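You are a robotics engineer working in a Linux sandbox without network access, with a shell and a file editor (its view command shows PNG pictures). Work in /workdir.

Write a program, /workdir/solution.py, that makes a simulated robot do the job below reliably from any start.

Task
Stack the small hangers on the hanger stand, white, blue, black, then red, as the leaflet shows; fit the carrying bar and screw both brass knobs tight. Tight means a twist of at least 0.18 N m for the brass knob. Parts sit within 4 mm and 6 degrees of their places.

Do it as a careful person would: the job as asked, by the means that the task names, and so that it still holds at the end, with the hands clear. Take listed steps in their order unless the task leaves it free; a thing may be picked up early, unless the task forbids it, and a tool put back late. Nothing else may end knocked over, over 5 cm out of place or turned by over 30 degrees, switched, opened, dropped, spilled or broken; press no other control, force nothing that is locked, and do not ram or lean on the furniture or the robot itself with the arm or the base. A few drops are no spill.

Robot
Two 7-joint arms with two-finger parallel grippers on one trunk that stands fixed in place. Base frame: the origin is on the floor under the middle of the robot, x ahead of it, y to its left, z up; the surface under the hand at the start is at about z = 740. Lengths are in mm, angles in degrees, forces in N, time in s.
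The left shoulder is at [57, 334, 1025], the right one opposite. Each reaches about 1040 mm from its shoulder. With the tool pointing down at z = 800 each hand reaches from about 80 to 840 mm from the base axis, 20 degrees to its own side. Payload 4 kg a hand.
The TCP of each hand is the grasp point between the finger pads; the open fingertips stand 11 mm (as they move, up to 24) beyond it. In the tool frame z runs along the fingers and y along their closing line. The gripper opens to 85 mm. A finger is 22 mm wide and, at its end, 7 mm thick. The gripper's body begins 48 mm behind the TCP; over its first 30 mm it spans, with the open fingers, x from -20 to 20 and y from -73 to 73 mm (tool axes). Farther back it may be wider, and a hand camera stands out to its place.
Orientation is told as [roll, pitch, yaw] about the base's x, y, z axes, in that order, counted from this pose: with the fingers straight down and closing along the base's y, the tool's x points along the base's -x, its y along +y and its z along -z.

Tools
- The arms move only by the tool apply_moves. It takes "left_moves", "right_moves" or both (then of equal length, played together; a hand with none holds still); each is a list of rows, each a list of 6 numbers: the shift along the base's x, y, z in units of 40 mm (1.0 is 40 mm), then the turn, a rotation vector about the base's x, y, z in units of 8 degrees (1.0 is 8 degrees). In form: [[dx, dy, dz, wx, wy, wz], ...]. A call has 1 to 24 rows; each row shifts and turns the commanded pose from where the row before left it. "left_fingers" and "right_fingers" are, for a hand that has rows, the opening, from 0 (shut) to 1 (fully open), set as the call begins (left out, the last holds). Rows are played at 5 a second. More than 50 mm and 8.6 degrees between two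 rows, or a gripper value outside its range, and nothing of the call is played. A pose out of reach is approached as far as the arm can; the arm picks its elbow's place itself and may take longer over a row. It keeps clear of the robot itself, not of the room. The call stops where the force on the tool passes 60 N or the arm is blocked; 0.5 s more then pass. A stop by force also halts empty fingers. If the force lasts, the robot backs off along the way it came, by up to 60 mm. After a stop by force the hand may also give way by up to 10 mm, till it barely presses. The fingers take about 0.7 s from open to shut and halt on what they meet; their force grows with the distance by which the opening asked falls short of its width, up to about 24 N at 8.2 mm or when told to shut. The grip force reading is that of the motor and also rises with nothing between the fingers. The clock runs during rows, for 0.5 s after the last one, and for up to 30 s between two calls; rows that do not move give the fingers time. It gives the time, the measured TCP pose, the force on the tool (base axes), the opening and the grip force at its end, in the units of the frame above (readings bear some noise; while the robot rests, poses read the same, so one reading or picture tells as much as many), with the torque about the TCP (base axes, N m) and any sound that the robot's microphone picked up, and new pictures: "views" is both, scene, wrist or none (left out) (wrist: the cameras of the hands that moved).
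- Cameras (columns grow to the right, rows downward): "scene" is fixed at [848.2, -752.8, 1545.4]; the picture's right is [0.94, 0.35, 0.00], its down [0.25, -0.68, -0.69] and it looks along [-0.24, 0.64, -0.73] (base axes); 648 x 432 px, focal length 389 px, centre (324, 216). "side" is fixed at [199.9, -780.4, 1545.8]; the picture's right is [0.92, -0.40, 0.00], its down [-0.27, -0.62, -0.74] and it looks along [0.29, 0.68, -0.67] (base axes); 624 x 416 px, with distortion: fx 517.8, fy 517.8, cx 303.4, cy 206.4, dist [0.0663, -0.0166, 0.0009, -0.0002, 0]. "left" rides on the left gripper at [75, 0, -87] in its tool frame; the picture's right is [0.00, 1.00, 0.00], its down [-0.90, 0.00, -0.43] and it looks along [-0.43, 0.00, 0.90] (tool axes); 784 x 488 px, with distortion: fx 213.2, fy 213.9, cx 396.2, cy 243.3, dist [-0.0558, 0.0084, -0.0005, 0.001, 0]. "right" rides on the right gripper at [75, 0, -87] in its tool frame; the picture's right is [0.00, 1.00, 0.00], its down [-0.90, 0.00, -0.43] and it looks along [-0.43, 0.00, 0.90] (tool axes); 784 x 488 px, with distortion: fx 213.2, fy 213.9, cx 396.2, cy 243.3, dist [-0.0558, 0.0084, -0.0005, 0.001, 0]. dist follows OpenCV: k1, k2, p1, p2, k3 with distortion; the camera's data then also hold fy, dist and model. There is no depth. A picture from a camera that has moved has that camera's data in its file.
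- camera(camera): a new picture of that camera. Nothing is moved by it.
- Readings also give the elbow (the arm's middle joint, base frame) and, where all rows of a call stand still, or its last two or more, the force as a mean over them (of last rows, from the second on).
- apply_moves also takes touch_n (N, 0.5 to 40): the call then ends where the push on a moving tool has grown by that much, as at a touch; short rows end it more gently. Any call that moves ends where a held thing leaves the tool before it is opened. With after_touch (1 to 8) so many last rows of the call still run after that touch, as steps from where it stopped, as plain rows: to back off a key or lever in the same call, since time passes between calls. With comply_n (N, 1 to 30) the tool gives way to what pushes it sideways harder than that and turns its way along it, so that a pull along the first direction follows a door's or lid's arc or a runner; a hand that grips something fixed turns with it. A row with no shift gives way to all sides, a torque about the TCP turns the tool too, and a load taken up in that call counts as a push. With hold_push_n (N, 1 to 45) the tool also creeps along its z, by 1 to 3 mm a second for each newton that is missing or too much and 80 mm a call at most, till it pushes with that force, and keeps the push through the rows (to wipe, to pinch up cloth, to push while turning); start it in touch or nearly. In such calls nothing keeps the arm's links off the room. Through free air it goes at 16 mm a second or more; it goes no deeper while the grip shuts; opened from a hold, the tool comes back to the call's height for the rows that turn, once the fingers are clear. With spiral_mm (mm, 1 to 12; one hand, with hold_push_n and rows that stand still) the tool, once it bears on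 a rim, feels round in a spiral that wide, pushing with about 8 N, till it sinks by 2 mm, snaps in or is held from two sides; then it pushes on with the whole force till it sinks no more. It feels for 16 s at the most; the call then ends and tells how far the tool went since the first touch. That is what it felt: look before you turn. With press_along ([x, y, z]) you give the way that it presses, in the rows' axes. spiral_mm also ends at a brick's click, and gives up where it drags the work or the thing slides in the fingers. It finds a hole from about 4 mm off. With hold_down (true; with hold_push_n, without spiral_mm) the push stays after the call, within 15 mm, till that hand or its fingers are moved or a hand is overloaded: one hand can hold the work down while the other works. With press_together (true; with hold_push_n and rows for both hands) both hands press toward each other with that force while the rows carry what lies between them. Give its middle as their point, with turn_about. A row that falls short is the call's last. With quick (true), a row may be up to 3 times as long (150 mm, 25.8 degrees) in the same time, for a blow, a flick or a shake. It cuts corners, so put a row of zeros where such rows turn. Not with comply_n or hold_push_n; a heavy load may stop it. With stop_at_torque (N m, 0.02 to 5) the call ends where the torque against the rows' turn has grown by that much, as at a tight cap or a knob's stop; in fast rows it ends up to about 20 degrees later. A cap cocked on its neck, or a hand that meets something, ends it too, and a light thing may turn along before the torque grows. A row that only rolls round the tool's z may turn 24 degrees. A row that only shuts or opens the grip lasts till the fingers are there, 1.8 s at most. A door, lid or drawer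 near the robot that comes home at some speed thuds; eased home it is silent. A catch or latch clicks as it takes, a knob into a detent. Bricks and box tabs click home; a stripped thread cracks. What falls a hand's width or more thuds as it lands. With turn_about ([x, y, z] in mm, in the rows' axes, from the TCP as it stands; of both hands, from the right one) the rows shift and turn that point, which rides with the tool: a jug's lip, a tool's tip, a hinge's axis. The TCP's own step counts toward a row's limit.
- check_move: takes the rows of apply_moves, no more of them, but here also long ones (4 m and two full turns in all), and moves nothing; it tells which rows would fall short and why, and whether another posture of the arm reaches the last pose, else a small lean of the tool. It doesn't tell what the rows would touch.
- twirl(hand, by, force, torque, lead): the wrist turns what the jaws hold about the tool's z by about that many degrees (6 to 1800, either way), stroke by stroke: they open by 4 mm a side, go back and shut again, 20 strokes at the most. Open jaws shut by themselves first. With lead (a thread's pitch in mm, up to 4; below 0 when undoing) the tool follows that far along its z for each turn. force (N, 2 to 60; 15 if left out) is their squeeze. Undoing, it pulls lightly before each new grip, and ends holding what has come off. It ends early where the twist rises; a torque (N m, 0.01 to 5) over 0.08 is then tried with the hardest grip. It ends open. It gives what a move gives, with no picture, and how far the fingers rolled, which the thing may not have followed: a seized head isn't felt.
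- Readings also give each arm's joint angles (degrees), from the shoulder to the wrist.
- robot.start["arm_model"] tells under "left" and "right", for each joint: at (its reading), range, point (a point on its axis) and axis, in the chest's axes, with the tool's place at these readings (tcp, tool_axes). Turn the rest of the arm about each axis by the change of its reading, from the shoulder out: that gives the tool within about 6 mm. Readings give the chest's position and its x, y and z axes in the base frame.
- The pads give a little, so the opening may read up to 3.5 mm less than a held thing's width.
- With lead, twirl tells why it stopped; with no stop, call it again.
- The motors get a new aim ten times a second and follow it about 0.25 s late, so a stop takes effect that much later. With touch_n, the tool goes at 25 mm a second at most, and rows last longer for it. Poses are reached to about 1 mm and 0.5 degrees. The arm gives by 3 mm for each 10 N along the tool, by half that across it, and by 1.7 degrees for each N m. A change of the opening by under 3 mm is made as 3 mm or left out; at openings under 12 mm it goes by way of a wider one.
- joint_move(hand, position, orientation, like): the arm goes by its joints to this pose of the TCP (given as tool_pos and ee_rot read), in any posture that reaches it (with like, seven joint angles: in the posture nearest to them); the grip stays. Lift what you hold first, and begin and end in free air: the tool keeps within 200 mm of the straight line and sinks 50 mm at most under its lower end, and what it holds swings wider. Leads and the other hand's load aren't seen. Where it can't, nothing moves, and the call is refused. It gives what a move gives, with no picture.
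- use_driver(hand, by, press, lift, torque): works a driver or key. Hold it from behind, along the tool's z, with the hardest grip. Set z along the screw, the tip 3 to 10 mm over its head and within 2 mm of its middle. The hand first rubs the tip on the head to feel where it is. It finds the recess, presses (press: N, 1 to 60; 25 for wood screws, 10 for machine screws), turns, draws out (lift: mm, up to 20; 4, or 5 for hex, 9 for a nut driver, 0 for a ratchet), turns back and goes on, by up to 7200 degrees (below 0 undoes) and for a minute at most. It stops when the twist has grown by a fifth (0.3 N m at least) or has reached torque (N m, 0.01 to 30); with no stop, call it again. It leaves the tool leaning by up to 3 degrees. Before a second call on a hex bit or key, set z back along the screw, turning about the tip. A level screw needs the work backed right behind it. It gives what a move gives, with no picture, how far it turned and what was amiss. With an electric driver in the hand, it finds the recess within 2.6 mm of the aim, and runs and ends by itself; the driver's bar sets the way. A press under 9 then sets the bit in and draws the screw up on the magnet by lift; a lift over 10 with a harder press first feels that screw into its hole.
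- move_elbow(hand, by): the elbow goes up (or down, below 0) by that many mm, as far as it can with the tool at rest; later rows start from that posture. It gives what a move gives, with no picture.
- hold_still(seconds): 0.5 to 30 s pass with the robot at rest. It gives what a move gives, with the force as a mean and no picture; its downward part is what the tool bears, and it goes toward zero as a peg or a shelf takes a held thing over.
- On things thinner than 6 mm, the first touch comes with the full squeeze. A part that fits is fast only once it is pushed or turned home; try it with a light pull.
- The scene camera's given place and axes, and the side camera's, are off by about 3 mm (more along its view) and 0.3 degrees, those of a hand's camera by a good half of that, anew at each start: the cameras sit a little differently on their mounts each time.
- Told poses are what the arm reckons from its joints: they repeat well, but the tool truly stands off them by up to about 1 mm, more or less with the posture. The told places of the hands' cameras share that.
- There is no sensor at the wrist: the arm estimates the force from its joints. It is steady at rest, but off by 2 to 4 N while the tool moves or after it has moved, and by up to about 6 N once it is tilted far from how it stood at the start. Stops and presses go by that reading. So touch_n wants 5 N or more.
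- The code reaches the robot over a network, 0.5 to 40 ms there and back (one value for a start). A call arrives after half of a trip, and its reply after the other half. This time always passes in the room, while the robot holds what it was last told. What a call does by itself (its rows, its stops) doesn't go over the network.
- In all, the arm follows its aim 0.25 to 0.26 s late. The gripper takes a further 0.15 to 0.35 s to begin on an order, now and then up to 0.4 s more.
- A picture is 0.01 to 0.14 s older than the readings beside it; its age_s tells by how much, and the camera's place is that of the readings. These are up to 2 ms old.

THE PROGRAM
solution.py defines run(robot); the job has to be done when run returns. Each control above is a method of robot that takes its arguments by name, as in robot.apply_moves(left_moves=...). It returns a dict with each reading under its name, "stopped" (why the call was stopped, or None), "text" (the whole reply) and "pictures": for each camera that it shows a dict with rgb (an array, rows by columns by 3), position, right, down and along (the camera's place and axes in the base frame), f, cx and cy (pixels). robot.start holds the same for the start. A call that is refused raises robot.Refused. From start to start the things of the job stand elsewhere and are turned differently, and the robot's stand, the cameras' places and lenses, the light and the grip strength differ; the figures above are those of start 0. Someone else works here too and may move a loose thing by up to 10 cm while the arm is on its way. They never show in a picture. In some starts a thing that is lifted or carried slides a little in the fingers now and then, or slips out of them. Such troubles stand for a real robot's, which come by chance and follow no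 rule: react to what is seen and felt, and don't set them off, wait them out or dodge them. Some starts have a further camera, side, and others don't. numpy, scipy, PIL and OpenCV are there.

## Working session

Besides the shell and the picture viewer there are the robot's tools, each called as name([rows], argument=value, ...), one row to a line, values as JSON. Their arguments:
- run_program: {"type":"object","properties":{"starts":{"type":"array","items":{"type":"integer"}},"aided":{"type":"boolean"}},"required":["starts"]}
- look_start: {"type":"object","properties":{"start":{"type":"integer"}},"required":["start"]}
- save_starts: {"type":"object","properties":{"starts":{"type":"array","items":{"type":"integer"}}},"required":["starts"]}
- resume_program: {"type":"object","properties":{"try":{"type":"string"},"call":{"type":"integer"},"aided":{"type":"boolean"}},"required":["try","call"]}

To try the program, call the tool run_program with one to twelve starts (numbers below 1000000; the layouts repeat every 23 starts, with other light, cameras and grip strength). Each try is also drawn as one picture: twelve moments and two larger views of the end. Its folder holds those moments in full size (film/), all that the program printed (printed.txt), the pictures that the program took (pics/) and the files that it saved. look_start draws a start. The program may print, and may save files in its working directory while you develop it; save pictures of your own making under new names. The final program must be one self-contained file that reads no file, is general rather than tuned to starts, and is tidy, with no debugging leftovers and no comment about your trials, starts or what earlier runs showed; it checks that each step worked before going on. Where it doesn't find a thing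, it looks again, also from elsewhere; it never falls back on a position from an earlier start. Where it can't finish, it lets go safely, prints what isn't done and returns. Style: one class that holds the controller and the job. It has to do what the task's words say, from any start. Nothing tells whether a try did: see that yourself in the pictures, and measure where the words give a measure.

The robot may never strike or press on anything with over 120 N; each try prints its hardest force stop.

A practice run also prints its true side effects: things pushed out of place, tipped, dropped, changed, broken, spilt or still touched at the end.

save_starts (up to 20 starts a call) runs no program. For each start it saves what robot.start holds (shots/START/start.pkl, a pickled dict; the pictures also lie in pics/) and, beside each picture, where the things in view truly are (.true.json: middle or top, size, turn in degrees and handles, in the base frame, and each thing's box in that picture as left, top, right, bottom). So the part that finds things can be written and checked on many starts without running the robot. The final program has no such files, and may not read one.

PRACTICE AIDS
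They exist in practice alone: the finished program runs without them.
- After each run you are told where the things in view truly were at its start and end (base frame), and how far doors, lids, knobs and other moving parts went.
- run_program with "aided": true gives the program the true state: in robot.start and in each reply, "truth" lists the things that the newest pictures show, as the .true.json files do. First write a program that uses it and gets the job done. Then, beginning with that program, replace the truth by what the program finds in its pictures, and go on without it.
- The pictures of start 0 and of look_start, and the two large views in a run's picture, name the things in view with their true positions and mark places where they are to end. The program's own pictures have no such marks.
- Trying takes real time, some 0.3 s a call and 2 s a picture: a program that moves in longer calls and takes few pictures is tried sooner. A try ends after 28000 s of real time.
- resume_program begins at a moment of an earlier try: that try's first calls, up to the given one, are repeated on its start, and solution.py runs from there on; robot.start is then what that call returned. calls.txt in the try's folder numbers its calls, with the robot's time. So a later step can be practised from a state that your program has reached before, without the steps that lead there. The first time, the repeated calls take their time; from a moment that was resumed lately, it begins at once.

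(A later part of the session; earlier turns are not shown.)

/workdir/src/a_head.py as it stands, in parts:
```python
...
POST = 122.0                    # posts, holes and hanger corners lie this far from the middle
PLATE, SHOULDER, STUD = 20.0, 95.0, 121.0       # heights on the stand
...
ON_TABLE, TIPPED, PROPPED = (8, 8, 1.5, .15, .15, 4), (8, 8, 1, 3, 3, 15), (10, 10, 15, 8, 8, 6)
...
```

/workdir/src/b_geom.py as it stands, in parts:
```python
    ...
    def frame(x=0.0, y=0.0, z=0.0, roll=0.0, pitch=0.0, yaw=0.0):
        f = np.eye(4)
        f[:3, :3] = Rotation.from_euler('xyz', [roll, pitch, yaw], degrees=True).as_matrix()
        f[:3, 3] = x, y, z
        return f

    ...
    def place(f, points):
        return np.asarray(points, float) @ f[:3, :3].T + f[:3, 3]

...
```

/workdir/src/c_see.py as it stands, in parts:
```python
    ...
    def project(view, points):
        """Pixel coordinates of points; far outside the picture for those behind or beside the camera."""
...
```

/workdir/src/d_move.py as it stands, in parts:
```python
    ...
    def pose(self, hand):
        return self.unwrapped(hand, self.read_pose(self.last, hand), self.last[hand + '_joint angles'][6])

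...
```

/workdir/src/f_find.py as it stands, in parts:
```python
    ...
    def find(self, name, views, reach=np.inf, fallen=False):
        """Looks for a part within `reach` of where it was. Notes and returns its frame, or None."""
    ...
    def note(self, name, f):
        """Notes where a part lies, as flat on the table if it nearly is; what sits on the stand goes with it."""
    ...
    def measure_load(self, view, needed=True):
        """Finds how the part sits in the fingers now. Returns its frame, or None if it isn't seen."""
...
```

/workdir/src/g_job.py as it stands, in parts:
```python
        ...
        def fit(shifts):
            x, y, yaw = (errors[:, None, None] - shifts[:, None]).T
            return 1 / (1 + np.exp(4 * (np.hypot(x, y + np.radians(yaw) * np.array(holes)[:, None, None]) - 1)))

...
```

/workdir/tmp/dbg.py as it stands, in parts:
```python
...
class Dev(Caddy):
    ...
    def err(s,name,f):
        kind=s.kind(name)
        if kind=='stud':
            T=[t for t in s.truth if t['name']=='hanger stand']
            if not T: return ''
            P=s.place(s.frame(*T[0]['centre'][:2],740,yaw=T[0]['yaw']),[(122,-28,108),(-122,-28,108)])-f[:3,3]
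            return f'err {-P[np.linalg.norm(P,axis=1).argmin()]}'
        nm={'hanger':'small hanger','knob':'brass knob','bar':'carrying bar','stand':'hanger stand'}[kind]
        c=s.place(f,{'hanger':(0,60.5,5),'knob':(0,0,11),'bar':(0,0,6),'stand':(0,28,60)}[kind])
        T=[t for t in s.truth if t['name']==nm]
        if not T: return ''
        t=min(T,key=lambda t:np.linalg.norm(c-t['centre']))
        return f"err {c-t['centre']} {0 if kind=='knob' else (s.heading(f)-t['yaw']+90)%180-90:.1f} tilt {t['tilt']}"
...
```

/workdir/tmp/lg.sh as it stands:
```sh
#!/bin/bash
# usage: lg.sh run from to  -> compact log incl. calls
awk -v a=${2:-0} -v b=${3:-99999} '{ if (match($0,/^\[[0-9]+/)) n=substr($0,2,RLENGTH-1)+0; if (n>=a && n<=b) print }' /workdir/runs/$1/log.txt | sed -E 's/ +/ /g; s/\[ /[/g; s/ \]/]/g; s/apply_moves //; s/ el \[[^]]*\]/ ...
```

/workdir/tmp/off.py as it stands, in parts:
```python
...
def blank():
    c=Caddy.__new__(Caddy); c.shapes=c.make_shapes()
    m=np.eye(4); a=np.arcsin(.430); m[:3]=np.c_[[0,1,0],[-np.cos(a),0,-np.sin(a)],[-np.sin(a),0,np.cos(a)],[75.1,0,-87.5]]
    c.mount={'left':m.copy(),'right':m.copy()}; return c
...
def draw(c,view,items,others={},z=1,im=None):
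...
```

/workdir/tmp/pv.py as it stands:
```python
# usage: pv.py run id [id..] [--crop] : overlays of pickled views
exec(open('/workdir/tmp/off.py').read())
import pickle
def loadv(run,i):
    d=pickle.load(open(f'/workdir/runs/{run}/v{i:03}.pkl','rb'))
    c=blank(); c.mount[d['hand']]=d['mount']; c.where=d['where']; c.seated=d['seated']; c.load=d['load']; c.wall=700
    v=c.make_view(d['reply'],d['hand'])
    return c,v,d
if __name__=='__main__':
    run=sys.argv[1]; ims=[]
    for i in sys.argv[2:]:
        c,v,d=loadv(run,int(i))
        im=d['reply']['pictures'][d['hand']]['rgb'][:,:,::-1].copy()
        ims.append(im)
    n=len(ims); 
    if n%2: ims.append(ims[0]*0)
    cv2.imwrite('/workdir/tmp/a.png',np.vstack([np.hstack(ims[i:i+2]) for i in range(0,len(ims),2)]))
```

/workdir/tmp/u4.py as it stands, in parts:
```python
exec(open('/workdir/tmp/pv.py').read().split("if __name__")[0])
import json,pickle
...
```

```bash
cd /workdir && W=170 tmp/lg.sh 036_start45 | grep -v -E "match|LOWER|lower ->"
```

```text
[1 t240] . right 1 [769.5 13. 814.5 5.7 27.5 -101.4] F [1.9 -0.4 -1.1] Tz -0.07 gap 26.3 34.2 q7 60.5 71 
[1 t240] fit best_of bar [1] [774. 23.6 784.9 1. -0.1 -103.] d [-0.4 -0.1 0.5 1. 0.3 1.] n145 sh0.96 err [-0.1 -0.3 -0.1] -0.0 tilt 2
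[1 t240] THREAD_ON right [0. 0. 95. 0. 0. 0.]
[1 t240] AIM right [0. 0. 95. 0. 0. 0.]
[2 t242] . right 7 [712. 22.7 924.9 5.6 27.7 -111.8] F [1.3 1.4 0.6] Tz -0.09 gap 26.3 33.7 q7 43.5 55 
[3 t244] . right 7 [544.2 49.6 927.2 5.2 27.7 -144.9] F [2. -0.4 0.4] Tz -0.09 gap 26.3 33.6 q7 -12.4 -23 
[4 t246] . right 7 [403.3 72.3 927.4 4.2 27.4 -172.] F [2.6 1. 0.4] Tz -0.41 gap 26.3 33.7 q7 -59.3 -81 
[5 t247] . right 1 [403.3 72.2 927.4 4.2 27.5 -172.] F [2.3 1. 0.5] Tz -0.4 gap 26.3 34.5 q7 -59.3 -81 
[5 t247] fit best_of bar [2] [414.5 72.1 898. 0.5 -0.2 -172.9] d [0.2 0.2 0.2 0.8 -0. 0.] n144 sh0.95 err [-0.5 0.2 0.] 0.1 tilt 1
[5 t247] fit find stand [2] [547.1 2.5 738.7 -0. -0. -172.8] d [-1.5 -2.3 -1.3 -0. -0. 0.3] n158 sh0.76 err [-0.4 2.7 -1.3] 0.2 tilt 0
[5 t247] fit find stand [2] [547.1 2.5 738.5 -0. -0. -172.8] d [-2. 0.7 -1.5 -0. -0. 1.2] n159 sh0.76 err [-0.4 2.7 -1.5] 0.2 tilt 0
[6 t250] . right 8 [536.1 1.8 902.3 4. 27.7 -172.1] F [1.6 0.5 -0.6] Tz -0.22 gap 26.3 34.0 q7 -41.5 -65 
[7 t250] . right 1 [536. 1.9 902.3 4. 27.7 -172.1] F [1.7 0.5 -0.6] Tz -0.21 gap 26.3 33.9 q7 -41.5 -65 
[7 t250] fit best_of bar [3] [547.2 2. 873. 0.3 0.1 -172.9] d [0.2 -0.1 0.1 0. 0. -0.] n138 sh0.91 err [0.1 0. 0.] 0.1 tilt 1
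[7 t250] fit aim stand [3] [547.6 0.7 740. -0. -0. -172.9] d [-0.3 1.8 0. -0. -0. -0.1] n36 sh0.80 err [0.1 1. 0.] 0.1 tilt 0
[7 t250] fit aim stand [2, 3] [547.7 2.4 739.7 0. -0. -173.1] d [-0.5 0.2 -0.3 0. -0. -0.3] n170 sh0.68 err [0. 2.6 -0.3] -0.1 tilt 0
[8 t252] . right 2 [536.1 5.7 900.4 3.4 27.6 -173.7] F [0.8 0.8 -0.3] Tz -0.47 gap 26.3 33.9 q7 -42.8 -67 
[9 t253] . right 2 [536.4 4.3 896.1 3.4 27.6 -173.7] F [2.2 2. 1.7] Tz -0.34 gap 26.3 33.5 q7 -42.8 -67 
[10 t255] . right 9 [536.5 4.6 890.4 3.4 27.6 -173.7] F [1.8 -0.6 2.] Tz 0.0 gap 26.3 34.0 q7 -42.9 -68 stopped in row 6 (right hand): the force on the tool changed by as
[11 t256] . right 1 [536.6 4.6 890.5 3.4 27.6 -173.7] F [2. -0.5 1.6] Tz -0.03 gap 26.3 34.4 q7 -42.9 -68 
[11 t256] fit best_of bar [4] [547.9 4.7 861.3 -0.2 -0.4 -174.3] d [-0.2 -0. 0.2 -0. -0.4 -0.1] n142 sh0.95 err [-0.1 -0.3 0.3] 0.7 tilt 0
[12 t257] . right 4 [536.3 4.1 905.7 3.8 27.6 -173.5] F [0.5 1.8 -0.6] Tz -0.35 gap 26.3 33.5 q7 -42.7 -66 
[12 t257] thread_on -> False
[12 t257] THREAD_ON right [0. 0. 95. 0. 0. 0.]
[12 t257] AIM right [0. 0. 95. 0. 0. 0.]
[13 t259] . right 8 [405.2 76. 927.4 3.6 28. -172.6] F [2.6 0.3 0.3] Tz -0.16 gap 26.3 33.3 q7 -60.6 -82 
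[14 t260] . right 1 [405.3 75.9 927.5 3.6 28. -172.6] F [2.5 0. 0.3] Tz -0.14 gap 26.3 33.5 q7 -60.6 -82 
[14 t260] fit best_of bar [5] [416.7 76.1 898.5 0. 0. -173.3] d [0.1 0.1 0.1 0.1 0. 0.1] n146 sh0.98 err [-0.3 0.1 0.5] 0.7 tilt 1
[14 t260] fit find stand [5] [547.6 2.8 739.6 -0. -0. -173.1] d [-0. -0.4 -0.4 -0. -0. 0.] n161 sh0.78 err [-0. 3. -0.4] -0.1 tilt 0
[14 t260] fit find stand [5] [547.6 2.8 739.6 -0. -0. -173.1] d [0.4 0.1 -0.4 -0. -0. 0.9] n159 sh0.77 err [-0. 3. -0.4] -0.1 tilt 0
[15 t263] . right 9 [536.4 1.9 902. 3.7 28. -172.1] F [3.2 0.4 1.] Tz -0.22 gap 26.3 33.8 q7 -42.2 -66 
[16 t264] . right 1 [536.3 2.2 902.1 3.7 28. -172.1] F [3.5 0.3 1.] Tz -0.2 gap 26.3 33.5 q7 -42.2 -66 
[16 t264] fit best_of bar [6] [547.7 2.4 873.1 0.1 0.1 -172.8] d [0. 0. -0.1 0. 0. 0.] n138 sh0.93 err [-0.3 -0.6 0.1] 0.2 tilt 1
[16 t264] fit aim stand [6] [547.8 1.3 740. -0. -0. -173.2] d [-0. 1.5 0. -0. -0. -0.1] n30 sh0.69 err [0.1 1.5 0.] -0.2 tilt 0
[16 t264] fit aim stand [5, 6] [547.9 2.5 739.6 -0. -0. -173.1] d [-0.2 0.3 -0.4 -0. -0. -0.] n176 sh0.70 err [0.2 2.7 -0.4] -0.1 tilt 0
[16 t264] MISS [-0.2 -2.3 26.1 -0.2 -0. -1.1] [False False] next [1. 0. 0. 0. 0. 0.]
[17 t265] . right 2 [535.3 5.5 899.9 3.7 28. -173.6] F [0.9 -0.6 2.1] Tz -0.1 gap 26.3 34.0 q7 -43.9 -68 
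[18 t266] . right 2 [535.1 4.3 895.5 3.7 27.9 -173.6] F [1.7 0.6 0.4] Tz -0.14 gap 26.3 34.1 q7 -44.1 -68 
[19 t269] . right 9 [534.8 5.4 882. 3.3 28. -173.8] F [1.8 0. 2.5] Tz -0.1 gap 25.9 34.6 q7 -44.5 -71 
[20 t269] . right 1 [534.7 5.3 882. 3.3 28. -173.8] F [1.8 0. 2.4] Tz -0.12 gap 25.9 33.5 q7 -44.5 -71 
[20 t269] fit best_of bar [7] [544.7 5.3 852.6 -0.3 -4. -175.] d [1.3 -0.1 -0.4 -0. -4. -0.8] n117 sh0.84 err [-0.9 -0.7 0.6] -0.0 tilt 5
[21 t272] . right 12 [535. 5.5 878.6 3.3 28.1 -173.7] F [0.8 -0.6 2.] Tz 0.0 gap 25.9 33.8 q7 -44.7 -72 stopped in row 4 (right hand): the force on the tool changed by as
[22 t272] . right 1 [535. 5.5 878.5 3.3 28.2 -173.7] F [0.3 -0.5 3.] Tz -0.05 gap 25.9 34.0 q7 -44.8 -72 
[22 t272] fit best_of bar [8] [545. 5.6 849.1 -0.3 -5.8 -175.2] d [0.1 -0. -0. -0. -2. -0.3] n115 sh0.83 err [-1.4 -0.4 0.1] -0.2 tilt 6
[23 t274] . right 3 [535.3 4.2 881.4 3.7 27.8 -172.9] F [1.5 2.1 -0.5] Tz -0.35 gap 25.9 33.8 q7 -43.7 -70 
[24 t276] . right 12 [536.1 4.4 878.4 3.8 28. -173.] F [1. 0.9 2.4] Tz -0.25 gap 25.9 33.0 q7 -44.1 -71 stopped in row 4 (right hand): the force on the tool changed by as
[25 t276] . right 1 [535.8 3.9 878.4 3.7 28. -172.9] F [1.4 1.4 2.1] Tz -0.16 gap 25.9 33.9 q7 -43.9 -71 
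[25 t276] fit best_of bar [9] [546.1 4. 849.3 0.1 -6.3 -174.6] d [-0.4 -0.1 0.3 0. -0.3 -0.] n108 sh0.80 err [-0.2 0.1 0.2] 0.4 tilt 7
[26 t278] . right 3 [535.3 6.1 881. 3.6 27.8 -174.1] F [3. 2.8 -0.8] Tz -0.27 gap 25.9 34.4 q7 -44.9 -71 
[27 t279] . right 11 [535.1 5.6 878.4 3.5 28.2 -174.1] F [1.5 2.4 3.] Tz -0.36 gap 25.9 33.4 q7 -45.4 -72 stopped in row 4 (right hand): the force on the tool changed by 
[28 t280] . right 1 [535.2 5.7 878.7 3.6 27.8 -174.1] F [2.4 0.4 3.] Tz -0.18 gap 25.9 33.5 q7 -45.0 -71 
[28 t280] fit best_of bar [10] [545.7 5.6 849.5 -0. -6.4 -175.5] d [-0.2 0.1 0.1 0. 0.1 0.3] n110 sh0.82 err [-0.7 -0.4 0.5] 0.5 tilt 7
[29 t282] . right 3 [535.6 3. 881.5 3.2 27.7 -173.2] F [2.5 0.2 0.8] Tz -0.15 gap 25.9 33.2 q7 -43.4 -69 
[30 t284] . right 12 [535.5 3.4 878.3 3.6 28.2 -173.] F [2.4 1.7 1.1] Tz -0.33 gap 25.9 33.2 q7 -44.1 -71 stopped in row 5 (right hand): the force on the tool changed by 
[31 t284] . right 1 [535.5 3.3 878.3 3.5 28.2 -173.] F [1.8 1. 0.7] Tz -0.28 gap 25.9 33.6 q7 -44.1 -71 
[31 t284] fit best_of bar [11] [548. 3.7 848.7 -0.1 -7.1 -174.5] d [-1.9 -0.1 -0.3 -0. -1.1 -0.1] n98 sh0.77 err [1.8 0.8 -0.3] 0.5 tilt 7
[32 t286] . right 4 [535.4 5.8 881.5 3.7 27.9 -174.] F [2.7 0.5 0.7] Tz -0.24 gap 25.9 33.8 q7 -44.9 -71 
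[33 t288] . right 12 [535.1 6.3 878.2 3.7 28. -173.9] F [1.3 0.1 2.8] Tz -0.18 gap 25.9 33.8 q7 -45.2 -72 stopped in row 4 (right hand): the force on the tool changed by 
[34 t288] . right 1 [535.1 6.3 878.3 3.7 28. -173.9] F [1.1 0.3 2.6] Tz -0.18 gap 25.9 34.5 q7 -45.1 -72 
[34 t288] fit best_of bar [12] [546.9 6.2 848.6 0.1 -6.7 -175.4] d [0.6 0.1 -0.1 0. 0.6 0.1] n109 sh0.84 err [0.6 0.3 -0.4] 0.6 tilt 7
[35 t290] . right 4 [535.5 2.5 881.6 3.6 27.9 -172.7] F [2.8 2.3 0.2] Tz -0.06 gap 25.9 33.8 q7 -43.5 -70 
[36 t292] . right 12 [535.8 2.2 878.4 3.6 27.7 -172.6] F [1.6 0.8 1.4] Tz -0.17 gap 25.9 33.9 q7 -43.2 -69 stopped in row 4 (right hand): the force on the tool changed by
[37 t292] . right 1 [535.8 2.3 878.4 3.6 27.7 -172.6] F [1.6 0.6 1.5] Tz -0.18 gap 25.9 33.7 q7 -43.3 -69 
[37 t292] fit best_of bar [13] [547.3 2.6 848.6 -0. -6.8 -174.] d [0.2 -0. -0.1 0. 0.2 0.1] n98 sh0.75 err [1. 0.6 -0.4] 0.0 tilt 7
[38 t295] . right 4 [535.2 7.3 881.2 3.6 27.8 -174.8] F [4.1 0.5 0.4] Tz -0.32 gap 25.9 33.8 q7 -45.7 -72 
[39 t296] . right 12 [535.1 7.4 878. 3.6 27.9 -174.8] F [3.1 2. 3.] Tz -0.38 gap 25.9 33.5 q7 -45.9 -72 stopped in row 5 (right hand): the force on the tool changed by as
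[40 t297] . right 1 [535.1 7.4 878.1 3.6 27.9 -174.8] F [2.9 2.3 1.5] Tz -0.42 gap 25.9 33.3 q7 -45.9 -72 
[40 t297] fit best_of bar [14] [546.3 7.1 848.3 -0. -6.3 -176.2] d [0.4 0.1 -0.1 0. 0.3 0.] n119 sh0.88 err [-0.1 0.2 -0.7] -0.2 tilt 7
[41 t299] . right 5 [535.6 0.8 880.8 3.5 28. -172.] F [2.4 2.4 0.2] Tz -0.37 gap 25.9 32.9 q7 -42.8 -69 
[42 t300] . right 11 [535.6 1.1 878.2 3.5 28. -172.1] F [-0.2 1.3 5.5] Tz -0.28 gap 25.9 33.7 q7 -43.0 -70 stopped in row 4 (right hand): the force on the tool changed by
[43 t301] . right 1 [535.6 1. 878.2 3.5 28. -172.] F [0.1 1.6 4.3] Tz -0.25 gap 25.9 33.8 q7 -42.9 -70 
[43 t301] fit best_of bar [15] [546.6 1.3 848.5 -0.1 -6.3 -173.3] d [0.2 0. 0. 0. -0.1 0.] n97 sh0.71 err [0.3 0.4 -0.6] 0.7 tilt 7
[44 t303] . right 5 [535.1 8.5 881.5 3.7 28. -175.3] F [2.6 0.6 2.] Tz -0.24 gap 25.9 33.5 q7 -46.5 -73 
[45 t306] . right 12 [534.5 8.8 863.8 3.7 28.2 -175.3] F [2.7 1.7 4.7] Tz -0.23 gap 25.9 33.9 q7 -47.3 -76 stopped in row 11 (right hand): the force on the tool changed b
[46 t307] . right 1 [534.3 8.8 864. 3.2 28. -175.2] F [3.2 3.5 2.5] Tz -0.37 gap 25.9 33.9 q7 -46.7 -75 
[46 t307] fit best_of bar [16] [546.6 8.7 834.8 -0.3 -0.6 -176.5] d [-1.2 -0. 0.7 0.1 5.7 -0.1] n137 sh0.90 err [0.6 -0.3 -1.2] 0.5 tilt 3
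[46 t307] thread_on -> True
[47 t310] . right 5 [534.3 8.4 863.8 3.5 27.7 -175.1] F [2.7 0.1 -1.2] Tz -0.15 gap 38.1 0.0 q7 -46.6 -75 
[48 t311] . right 3 [534.6 8.5 909.4 3.5 27.7 -175.1] F [1.1 2. 0.3] Tz -0.21 gap 38.1 0.0 q7 -45.1 -68 
[48 t311] CONFIRM right bar [0. 0. 95. 0. 0. 0.]
[49 t311] . right 1 [534.6 8.5 908.9 3.5 27.7 -175.1] F [1.1 1.7 0.2] Tz -0.2 gap 38.1 0.1 q7 -45.2 -68 
[49 t311] IN_SEAT bar [0. 0. 95. 0. 0. 0.]
[49 t311] in_seat -> True
[50 t312] . right 1 [534.6 8.5 908.9 3.5 27.7 -175.1] F [1.1 1.8 0.4] Tz -0.21 gap 38.1 0.0 q7 -45.2 -68 
[50 t312] fit find stand [18] [547.2 1. 739.9 0. 0. -172.7] d [0.9 1.4 -0.1 0. 0. 0.4] n104 sh0.35 err [0.7 1.3 -0.1] 0.3 tilt 0
[50 t312] fit find stand [18] [546.6 3.5 740. 0. 0. -174.] d [1.3 -0.6 -0. 0. 0. 0.] n79 sh0.34 err [-0.4 3.7 -0.] -1.0 tilt 0
```

View /workdir/runs/036_start45/film.png

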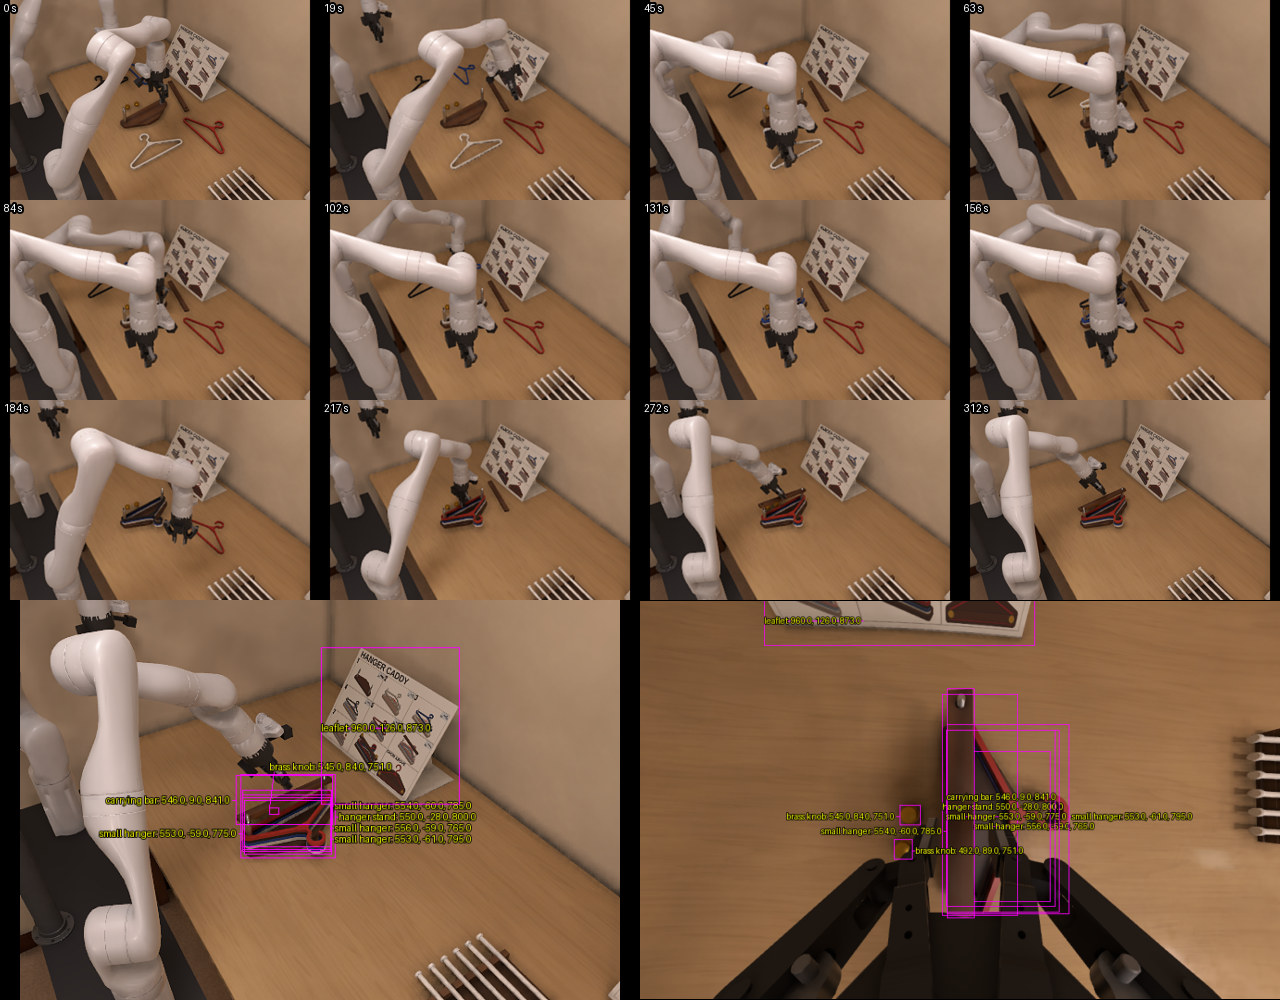

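```bash
cd /workdir && cat > tmp/u5.py <<'EOF'
import sys; A=sys.argv[1:]; __name__='x'
exec(open('/workdir/tmp/pv.py').read())
run,i=A[0],int(A[1])
c,v,d=loadv(run,i); c.measure_load(v)
f=c.find('stand',[v],130); print(pose(f))
oth={**c.where,**v['load']}
im=draw(c,v,{'stand':f},oth,z=4)
uv=c.project(v,c.place(f,[(x,y,z) for x in(-150,150) for y in(-30,90) for z in(0,125)]))*4
x0,y0=np.maximum(uv.min(0)-40,0).astype(int); x1,y1=(uv.max(0)+40).astype(int)
raw=cv2.resize(d['reply']['pictures'][d['hand']]['rgb'][:,:,::-1],None,fx=4,fy=4,interpolation=cv2.INTER_CUBIC)
cv2.imwrite('/workdir/tmp/a.png',np.hstack([np.uint8(np.clip(raw[y0:y1,x0:x1]*1.5,0,255)),im[y0:y1,x0:x1]]))
EOF
python3 tmp/u5.py 036_start45 2
```

```text
[ 547.12    2.47  740.      0.      0.   -172.78]
```

View /workdir/tmp/a.png

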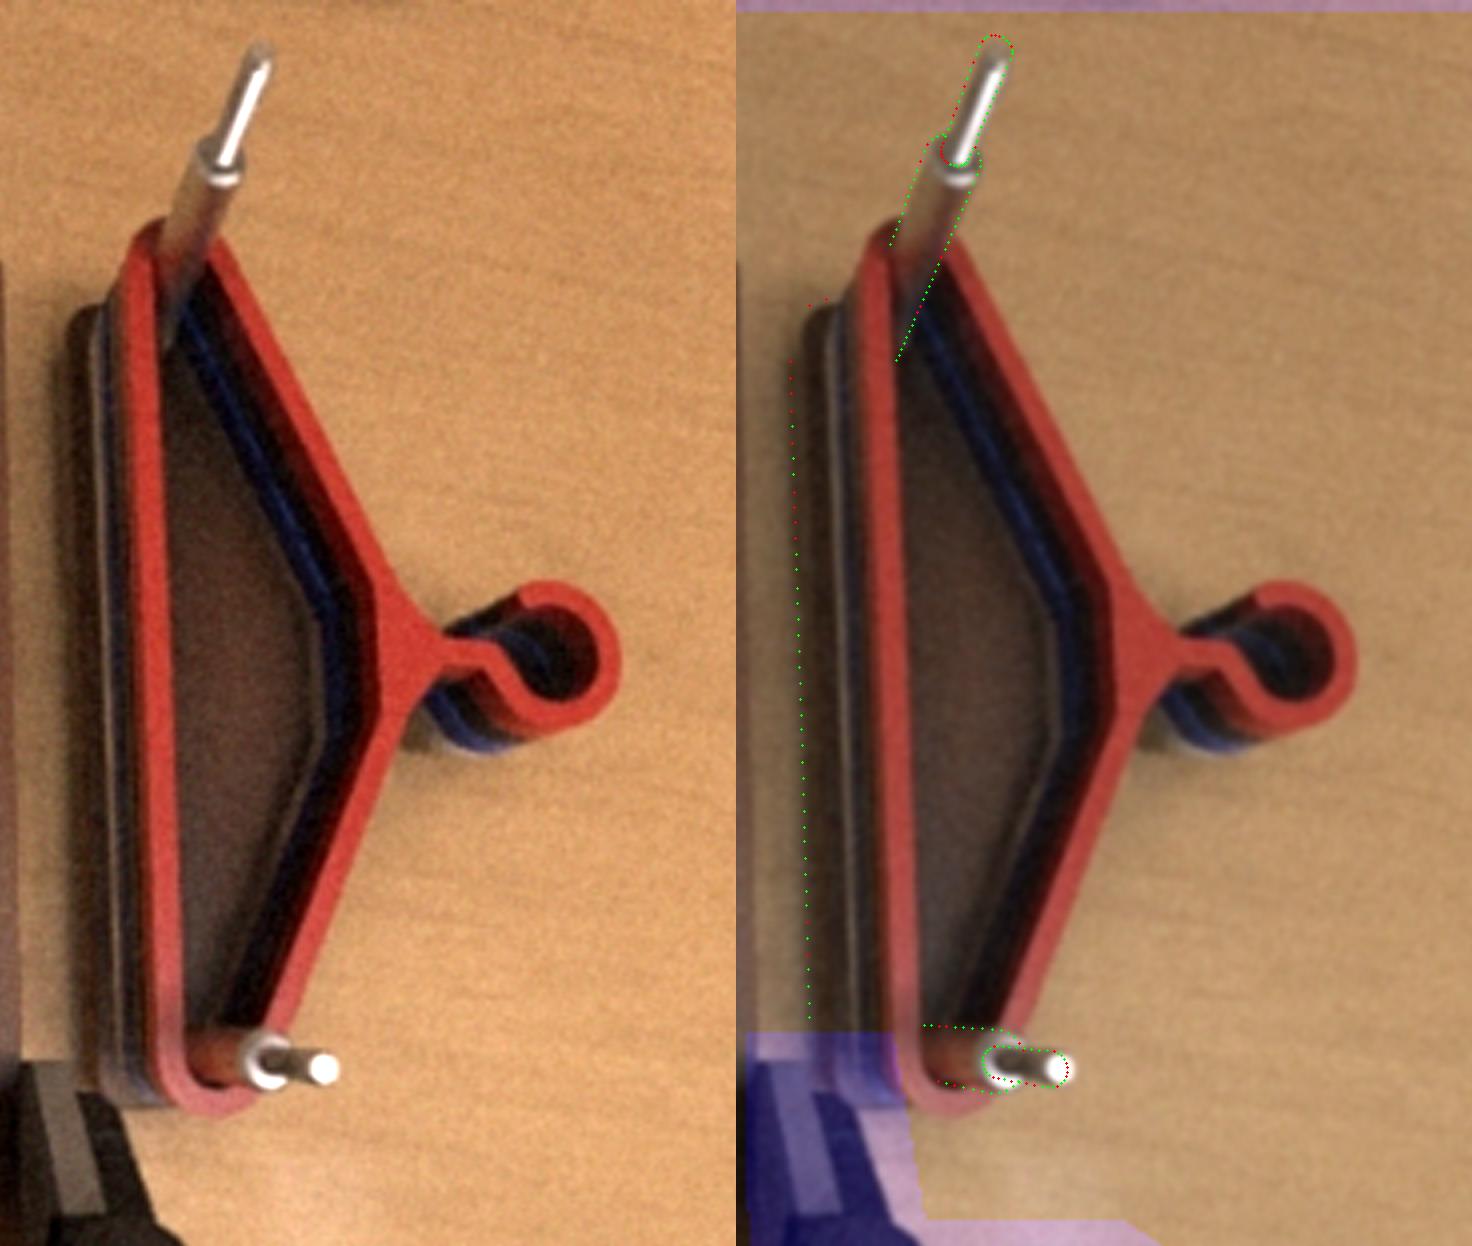

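```bash
cd /workdir && cat > tmp/u6.py <<'EOF'
import sys; A=sys.argv[1:]; __name__='x'
exec(open('/workdir/tmp/pv.py').read())
run,i=A[0],int(A[1])
c,v,d=loadv(run,i); c.measure_load(v)
T=[t for t in d['reply']['truth'] if t['name']=='hanger stand'][0]; print(T)
ft=c.frame(*T['centre'][:2],740,yaw=T['yaw'])@c.frame(0,-28); print(pose(ft),pose(c.where['stand']))
f=c.find('stand',[v],130); print(pose(f))
oth={**c.where,**v['load']}
Z=8
raw=np.uint8(np.clip(cv2.resize(d['reply']['pictures'][d['hand']]['rgb'][:,:,::-1],None,fx=Z,fy=Z,interpolation=cv2.INTER_CUBIC)*1.5,0,255))
rows=[]
for x in (-POST,POST):
    uv=c.project(v,c.place(f,[(x+a,y,z) for a in(-12,12) for y in(-12,12) for z in(55,125)]))*Z
    x0,y0=np.maximum(uv.min(0)-20,0).astype(int); x1,y1=(uv.max(0)+20).astype(int)
    row=np.hstack([raw[y0:y1,x0:x1]]+[draw(c,v,{'stand':g},oth,z=Z,im=raw.copy())[y0:y1,x0:x1] for g in(f,ft)]); rows.append(row)
w=max(r.shape[1] for r in rows)
cv2.imwrite('/workdir/tmp/a.png',np.vstack([np.pad(r,((0,0),(0,w-r.shape[1]),(0,0))) for r in rows]))
EOF
python3 tmp/u6.py 036_start45 2
```

```text
{'name': 'hanger stand', 'centre': [551.0, -28.0, 800.0], 'size': [286.0, 108.0, 121.0], 'yaw': -173.0, 'tilt': 0, 'foot_top_z': [740.0, 861.0]}
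[ 547.59   -0.21  740.      0.      0.   -173.  ] [ 545.9     0.    740.      0.      0.   -173.04]
[ 547.12    2.47  740.      0.      0.   -172.78]
```

View /workdir/tmp/a.png

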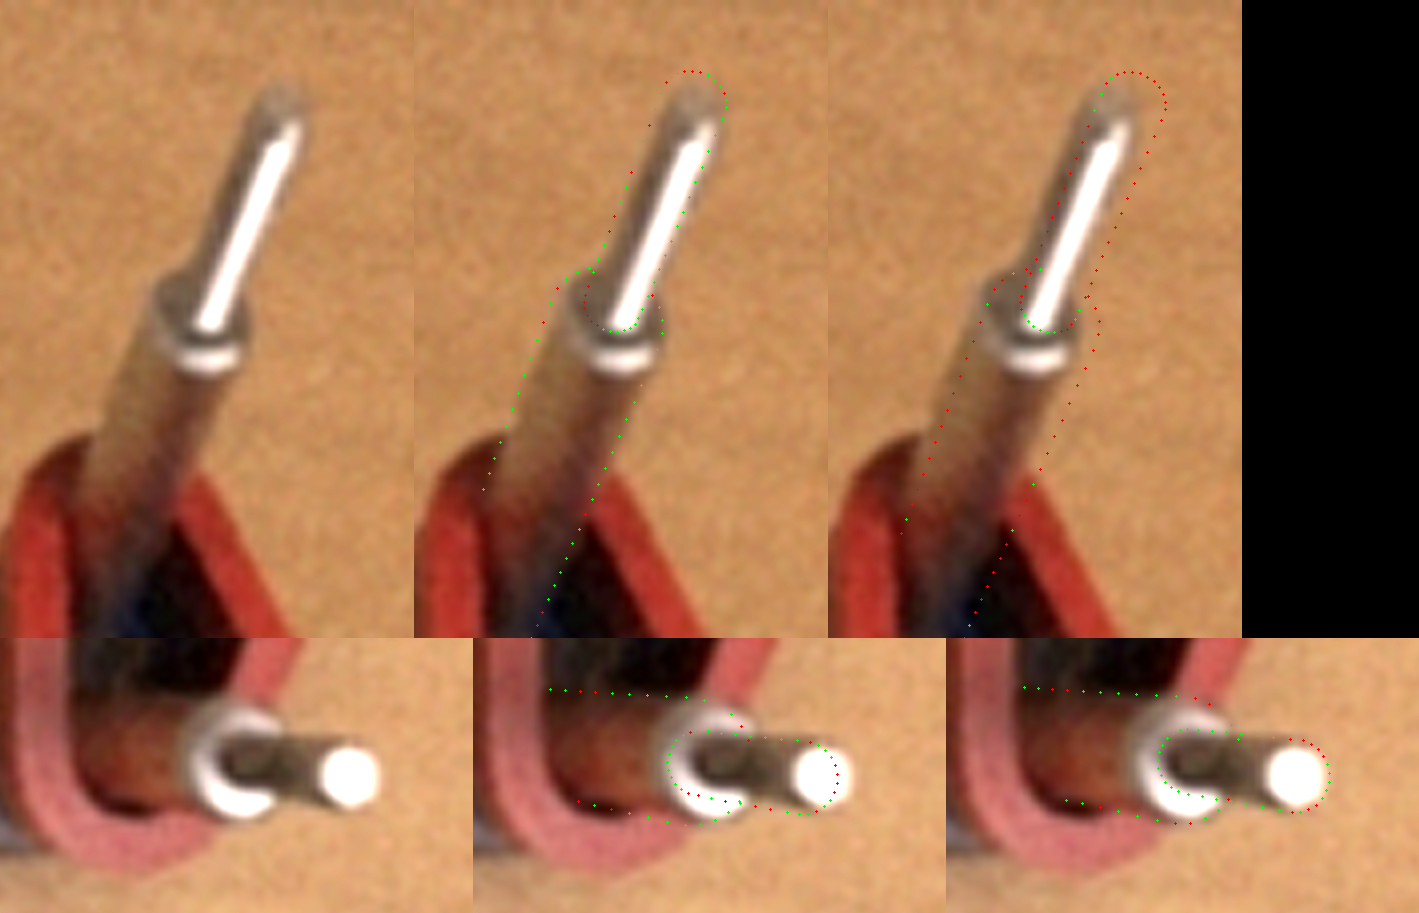

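```bash
cd /workdir && cat > tmp/u7.py <<'EOF'
import sys; VV=sys.argv[1:]; sys.argv=sys.argv[:1]
exec(open('/workdir/tmp/k3.py').read())
S=[]
for f in sorted(glob.glob('/workdir/runs/02[2-7]_*/log.txt')+glob.glob('/workdir/runs/03[0-6]_*/log.txt')):
    run=f.split('/')[-2]; n=0
    for l in open(f):
        m=re.search(r'fit aim stand \[(\d+), (\d+)\].*err',l)
        if m:
            d=pickle.load(open(f'/workdir/runs/{run}/v{int(m[2]):03}.pkl','rb'))
            if d['load'][0]=='bar' and n<2: S.append((run,int(m[1]),int(m[2]))); n+=1
print(len(S))
D=[]
for run,a,b in S:
    c,far,d=loadv(run,a); c.measure_load(far,False); before=c.where['stand']
    c2,near,d2=loadv(run,b); c2.measure_load(near,False)
    T=[t for t in d['reply']['truth']+d2['reply']['truth'] if t['name']=='hanger stand'][0]
    ft=c.frame(*T['centre'][:2],740,yaw=T['yaw'])@c.frame(0,-28)
    for v in (far,near): v['rgb']=v['rgb'].astype(np.float32)
    D.append((run,a,c2,far,near,before,c2.where['stand'],ft))
pickle.dump([(r,a,dict(where=c.where,seated=c.seated,load=c.load,mount=c.mount),far,near,b,s,ft) for r,a,c,far,near,b,s,ft in D],open('/workdir/tmp/standset.pkl','wb'))
EOF
time python3 tmp/u7.py
cat > tmp/u8.py <<'EOF'
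import sys; VV=sys.argv[1:]; sys.argv=sys.argv[:1]
exec(open('/workdir/tmp/k3.py').read())
D=pickle.load(open('/workdir/tmp/standset.pkl','rb')); c=blank(); c.wall=700
def ends(f,ft): return (c.place(np.linalg.inv(ft)@f,[(POST,0,STUD),(-POST,0,STUD)])-[(POST,0,STUD),(-POST,0,STUD)])[:,:2].ravel()
def base(s,far,near): return c.fit('stand',s,[far,near],ON_TABLE,radii=(2,1.5,1.5))
def multi(s,far,near,d=2,sp=ON_TABLE,radii=(2,1.5,1.5)):
    starts=[s@c.frame(0,(a+b)/2,yaw=np.degrees((a-b)/2/POST)) for a,b in itertools.product((0,-d,d),repeat=2)]
    return c.fit('stand',s,[far,near],sp,starts,radii=radii)
V=dict(base=base,m2=multi,m25=lambda *a:multi(*a,d=2.5),m2z=lambda *a:multi(*a,sp=(8,8,.5,.1,.1,4)),m15=lambda *a:multi(*a,d=1.5,radii=(1.5,1.5,1.5,1.5)))
def setb(bodies):
    def body(x,*profile):
        a=np.radians(np.linspace(0,360,26)); return np.concatenate([np.c_[x+r*np.cos(a),r*np.sin(a),np.full(26,z)] for r,z in profile])
    c.shapes['stand']['bodies']=[body(x,*p) for x in (POST,-POST) for p in bodies]
if __name__=='x':
  for k in VV:
    exec(k.split(':')[1]) if ':' in k else 0
    E=[];N=[];t=time.time()
    for run,a,st,far,near,before,s,ft in D:
        c.where,c.seated,c.load=dict(st['where']),st['seated'],st['load']
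        f,n,sh=V[k.split(':')[0]](s,far,near); c.note('stand',f); e=ends(c.where['stand'],ft); E.append(e); N.append((n,sh))
        if np.abs(e).max()>2.1: print('   ',run,a,e,'%.0f %.2f'%(n,sh))
    E=np.array(E); print(k,'mean',E.mean(0),'rms',np.sqrt((E**2).mean(0)),'max',np.abs(E).max(0),'n,sh',np.mean(N,0),'%.1fs'%((time.time()-t)/len(D)),flush=True)
EOF
python3 tmp/u8.py base m2 m25 m2z m15
```

```text
39
    024_start8 35 [ 0.97  2.6   0.98 -0.04] 143 0.70
    025_start14 38 [-0.47  0.34 -0.45  2.81] 99 0.57
    026_start22 75 [ 0.14  0.73  0.16 -2.52] 154 0.73
    027_start12 77 [-0.23 -2.95 -0.2   0.55] 180 0.83
    032_start30 45 [0.01 1.42 0.01 2.65] 184 0.79
    036_start45 2 [-0.39 -2.84 -0.39 -2.32] 170 0.68
    036_start45 5 [-0.62 -2.9  -0.62 -2.41] 176 0.70
base mean [ 0.06 -0.07  0.07  0.29] rms [0.65 1.43 0.65 1.16] max [1.39 2.95 1.38 2.81] n,sh [179.05   0.74] 0.1s
    024_start8 35 [0.83 2.48 0.84 0.25] 143 0.71
    025_start12 43 [ 0.58 -2.18  0.61  1.54] 164 0.65
    025_start19 37 [ 0.72 -0.02  0.73  2.2 ] 155 0.61
    027_start12 77 [-0.22 -2.97 -0.19  0.58] 185 0.84
    036_start45 2 [-0.33 -0.29 -0.32 -2.28] 182 0.72
    036_start45 5 [-0.39 -0.31 -0.38 -2.47] 182 0.71
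m2 mean [ 0.09 -0.01  0.1   0.37] rms [0.62 1.25 0.62 1.12] max [1.26 2.97 1.27 2.47] n,sh [185.09   0.76] 0.5s
    024_start8 35 [ 0.97  2.6   0.98 -0.04] 143 0.70
    025_start12 43 [ 0.43 -2.32  0.46  1.58] 163 0.66
    025_start19 37 [ 0.72 -0.06  0.73  2.29] 157 0.62
    027_start12 77 [-0.2  -2.95 -0.17  0.62] 185 0.83
    032_start30 45 [0.1  1.51 0.1  2.17] 188 0.81
    036_start45 2 [-0.31 -0.05 -0.3  -2.37] 182 0.71
    036_start45 5 [-0.34 -0.05 -0.33 -2.53] 184 0.73
m25 mean [0.08 0.02 0.08 0.36] rms [0.63 1.24 0.64 1.16] max [1.39 2.95 1.38 2.53] n,sh [184.94   0.76] 0.6s
    024_start8 35 [0.76 2.42 0.77 0.23] 143 0.71
    025_start12 43 [ 0.72 -2.2   0.75  1.6 ] 164 0.65
    025_start19 37 [ 0.73 -0.01  0.74  2.16] 155 0.62
    027_start12 77 [-0.22 -2.96 -0.19  0.56] 185 0.84
    036_start45 2 [-0.29 -0.56 -0.28 -2.33] 180 0.71
    036_start45 5 [-0.35 -0.35 -0.34 -2.51] 182 0.72
m2z mean [0.11 0.01 0.11 0.31] rms [0.68 1.24 0.68 1.12] max [1.38 2.96 1.38 2.51] n,sh [182.67   0.75] 0.5s
    024_start8 35 [0.94 2.52 0.96 0.01] 142 0.70
    025_start12 43 [ 0.62 -2.18  0.65  1.62] 164 0.66
    025_start19 37 [0.73 0.01 0.74 2.21] 154 0.61
    026_start22 75 [ 0.15  0.67  0.17 -2.51] 157 0.74
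    027_start12 77 [-0.21 -2.93 -0.19  0.57] 180 0.83
    032_start30 45 [0.05 1.48 0.05 2.29] 186 0.80
    036_start45 2 [-0.33 -0.3  -0.33 -2.29] 180 0.71
    036_start45 5 [-0.37 -0.24 -0.36 -2.49] 184 0.73
m15 mean [0.07 0.05 0.07 0.33] rms [0.62 1.23 0.62 1.15] max [1.31 2.93 1.31 2.51] n,sh [181.81   0.76] 1.0s
real	1m12.017s
user	1m7.117s
sys	0m2.576s
```

```bash
cd /workdir && python3 - <<'EOF'
s=open('tmp/u8.py').read()
s=s.replace("if __name__=='x':","""he=c.hull_edges
def union(on):
    def g(view,f,body,bodies):
        B=c.shapes['stand']['bodies']; mine=[i for i,b in enumerate(B) if b is body]
        return he(view,f,body,[b for b in B if b is not body and abs(b[0,0]-body[0,0])<50] if mine and on else bodies)
    c.hull_edges=g
P0=((8,PLATE),(8,93)); S0=((4,95),(4,121)); S1=((4,95),(4,120),(3,121)); P1=((8,PLATE),(8,93),(6,95)); P2=((7.5,PLATE),(7.5,93),(6,95)); S2=((3.7,95),(3.7,120),(3,121)); TOP=((3,121),)
if __name__=='x':""").replace("if np.abs(e).max()>2.1: print","if np.abs(e).max()>2.6: print")
open('tmp/u8.py','w').write(s)
EOF
python3 tmp/u8.py "m2:setb([P0,S1])" "m2:setb([P1,S1])" "m2:setb([P2,S2])" "m2:setb([P1,S1,TOP])" "m2:setb([P1,S1]);union(1)" "base:setb([P1,S1]);union(1)" "m2:setb([P2,S2]);union(1)" "m2:setb([P0,S0]);union(1)"
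```

```text
    027_start12 77 [-0.27 -2.8  -0.24  0.42] 181 0.83
m2:setb([P0,S1]) mean [0.09 0.05 0.09 0.3 ] rms [0.6  1.2  0.6  1.09] max [1.37 2.8  1.37 2.47] n,sh [188.04   0.78] 0.5s
    027_start12 77 [-0.26 -2.79 -0.24  0.43] 181 0.83
m2:setb([P1,S1]) mean [0.09 0.05 0.1  0.3 ] rms [0.6 1.2 0.6 1.1] max [1.37 2.79 1.37 2.51] n,sh [188.37   0.78] 0.5s
    024_start8 35 [ 0.94  2.94  0.98 -1.11] 150 0.75
    027_start12 77 [-0.22 -2.97 -0.2   0.35] 178 0.83
    036_start45 5 [-0.22  0.34 -0.2  -2.67] 188 0.74
m2:setb([P2,S2]) mean [0.1  0.11 0.11 0.24] rms [0.65 1.3  0.66 1.1 ] max [1.32 2.97 1.33 2.67] n,sh [184.83   0.76] 0.5s
    027_start12 77 [-0.38 -2.83 -0.36  0.18] 202 0.83
m2:setb([P1,S1,TOP]) mean [0.09 0.05 0.1  0.3 ] rms [0.57 1.2  0.57 1.11] max [1.29 2.83 1.29 2.5 ] n,sh [218.11   0.78] 0.5s
    027_start12 77 [-0.27 -2.8  -0.24  0.45] 164 0.86
m2:setb([P1,S1]);union(1) mean [0.11 0.02 0.11 0.34] rms [0.71 1.22 0.71 1.08] max [1.74 2.8  1.74 2.33] n,sh [163.62   0.79] 0.4s
    025_start14 38 [-0.39  0.42 -0.38  2.62] 83 0.57
    027_start12 77 [-0.26 -2.78 -0.23  0.48] 160 0.86
    036_start45 5 [-0.69 -2.69 -0.69 -2.2 ] 153 0.70
base:setb([P1,S1]);union(1) mean [ 0.1  -0.03  0.11  0.35] rms [0.71 1.31 0.71 1.11] max [1.91 2.78 1.92 2.62] n,sh [159.03   0.78] 0.1s
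    027_start12 77 [-0.18 -3.   -0.16  0.3 ] 157 0.84
m2:setb([P2,S2]);union(1) mean [0.15 0.07 0.15 0.36] rms [0.7  1.33 0.7  1.14] max [1.83 3.   1.84 2.57] n,sh [161.88   0.77] 0.5s
    027_start12 77 [-0.26 -2.92 -0.24  0.54] 168 0.87
m2:setb([P0,S0]);union(1) mean [0.08 0.02 0.09 0.45] rms [0.73 1.26 0.73 1.21] max [1.88 2.92 1.89 2.55] n,sh [162.59   0.78] 0.5s
```

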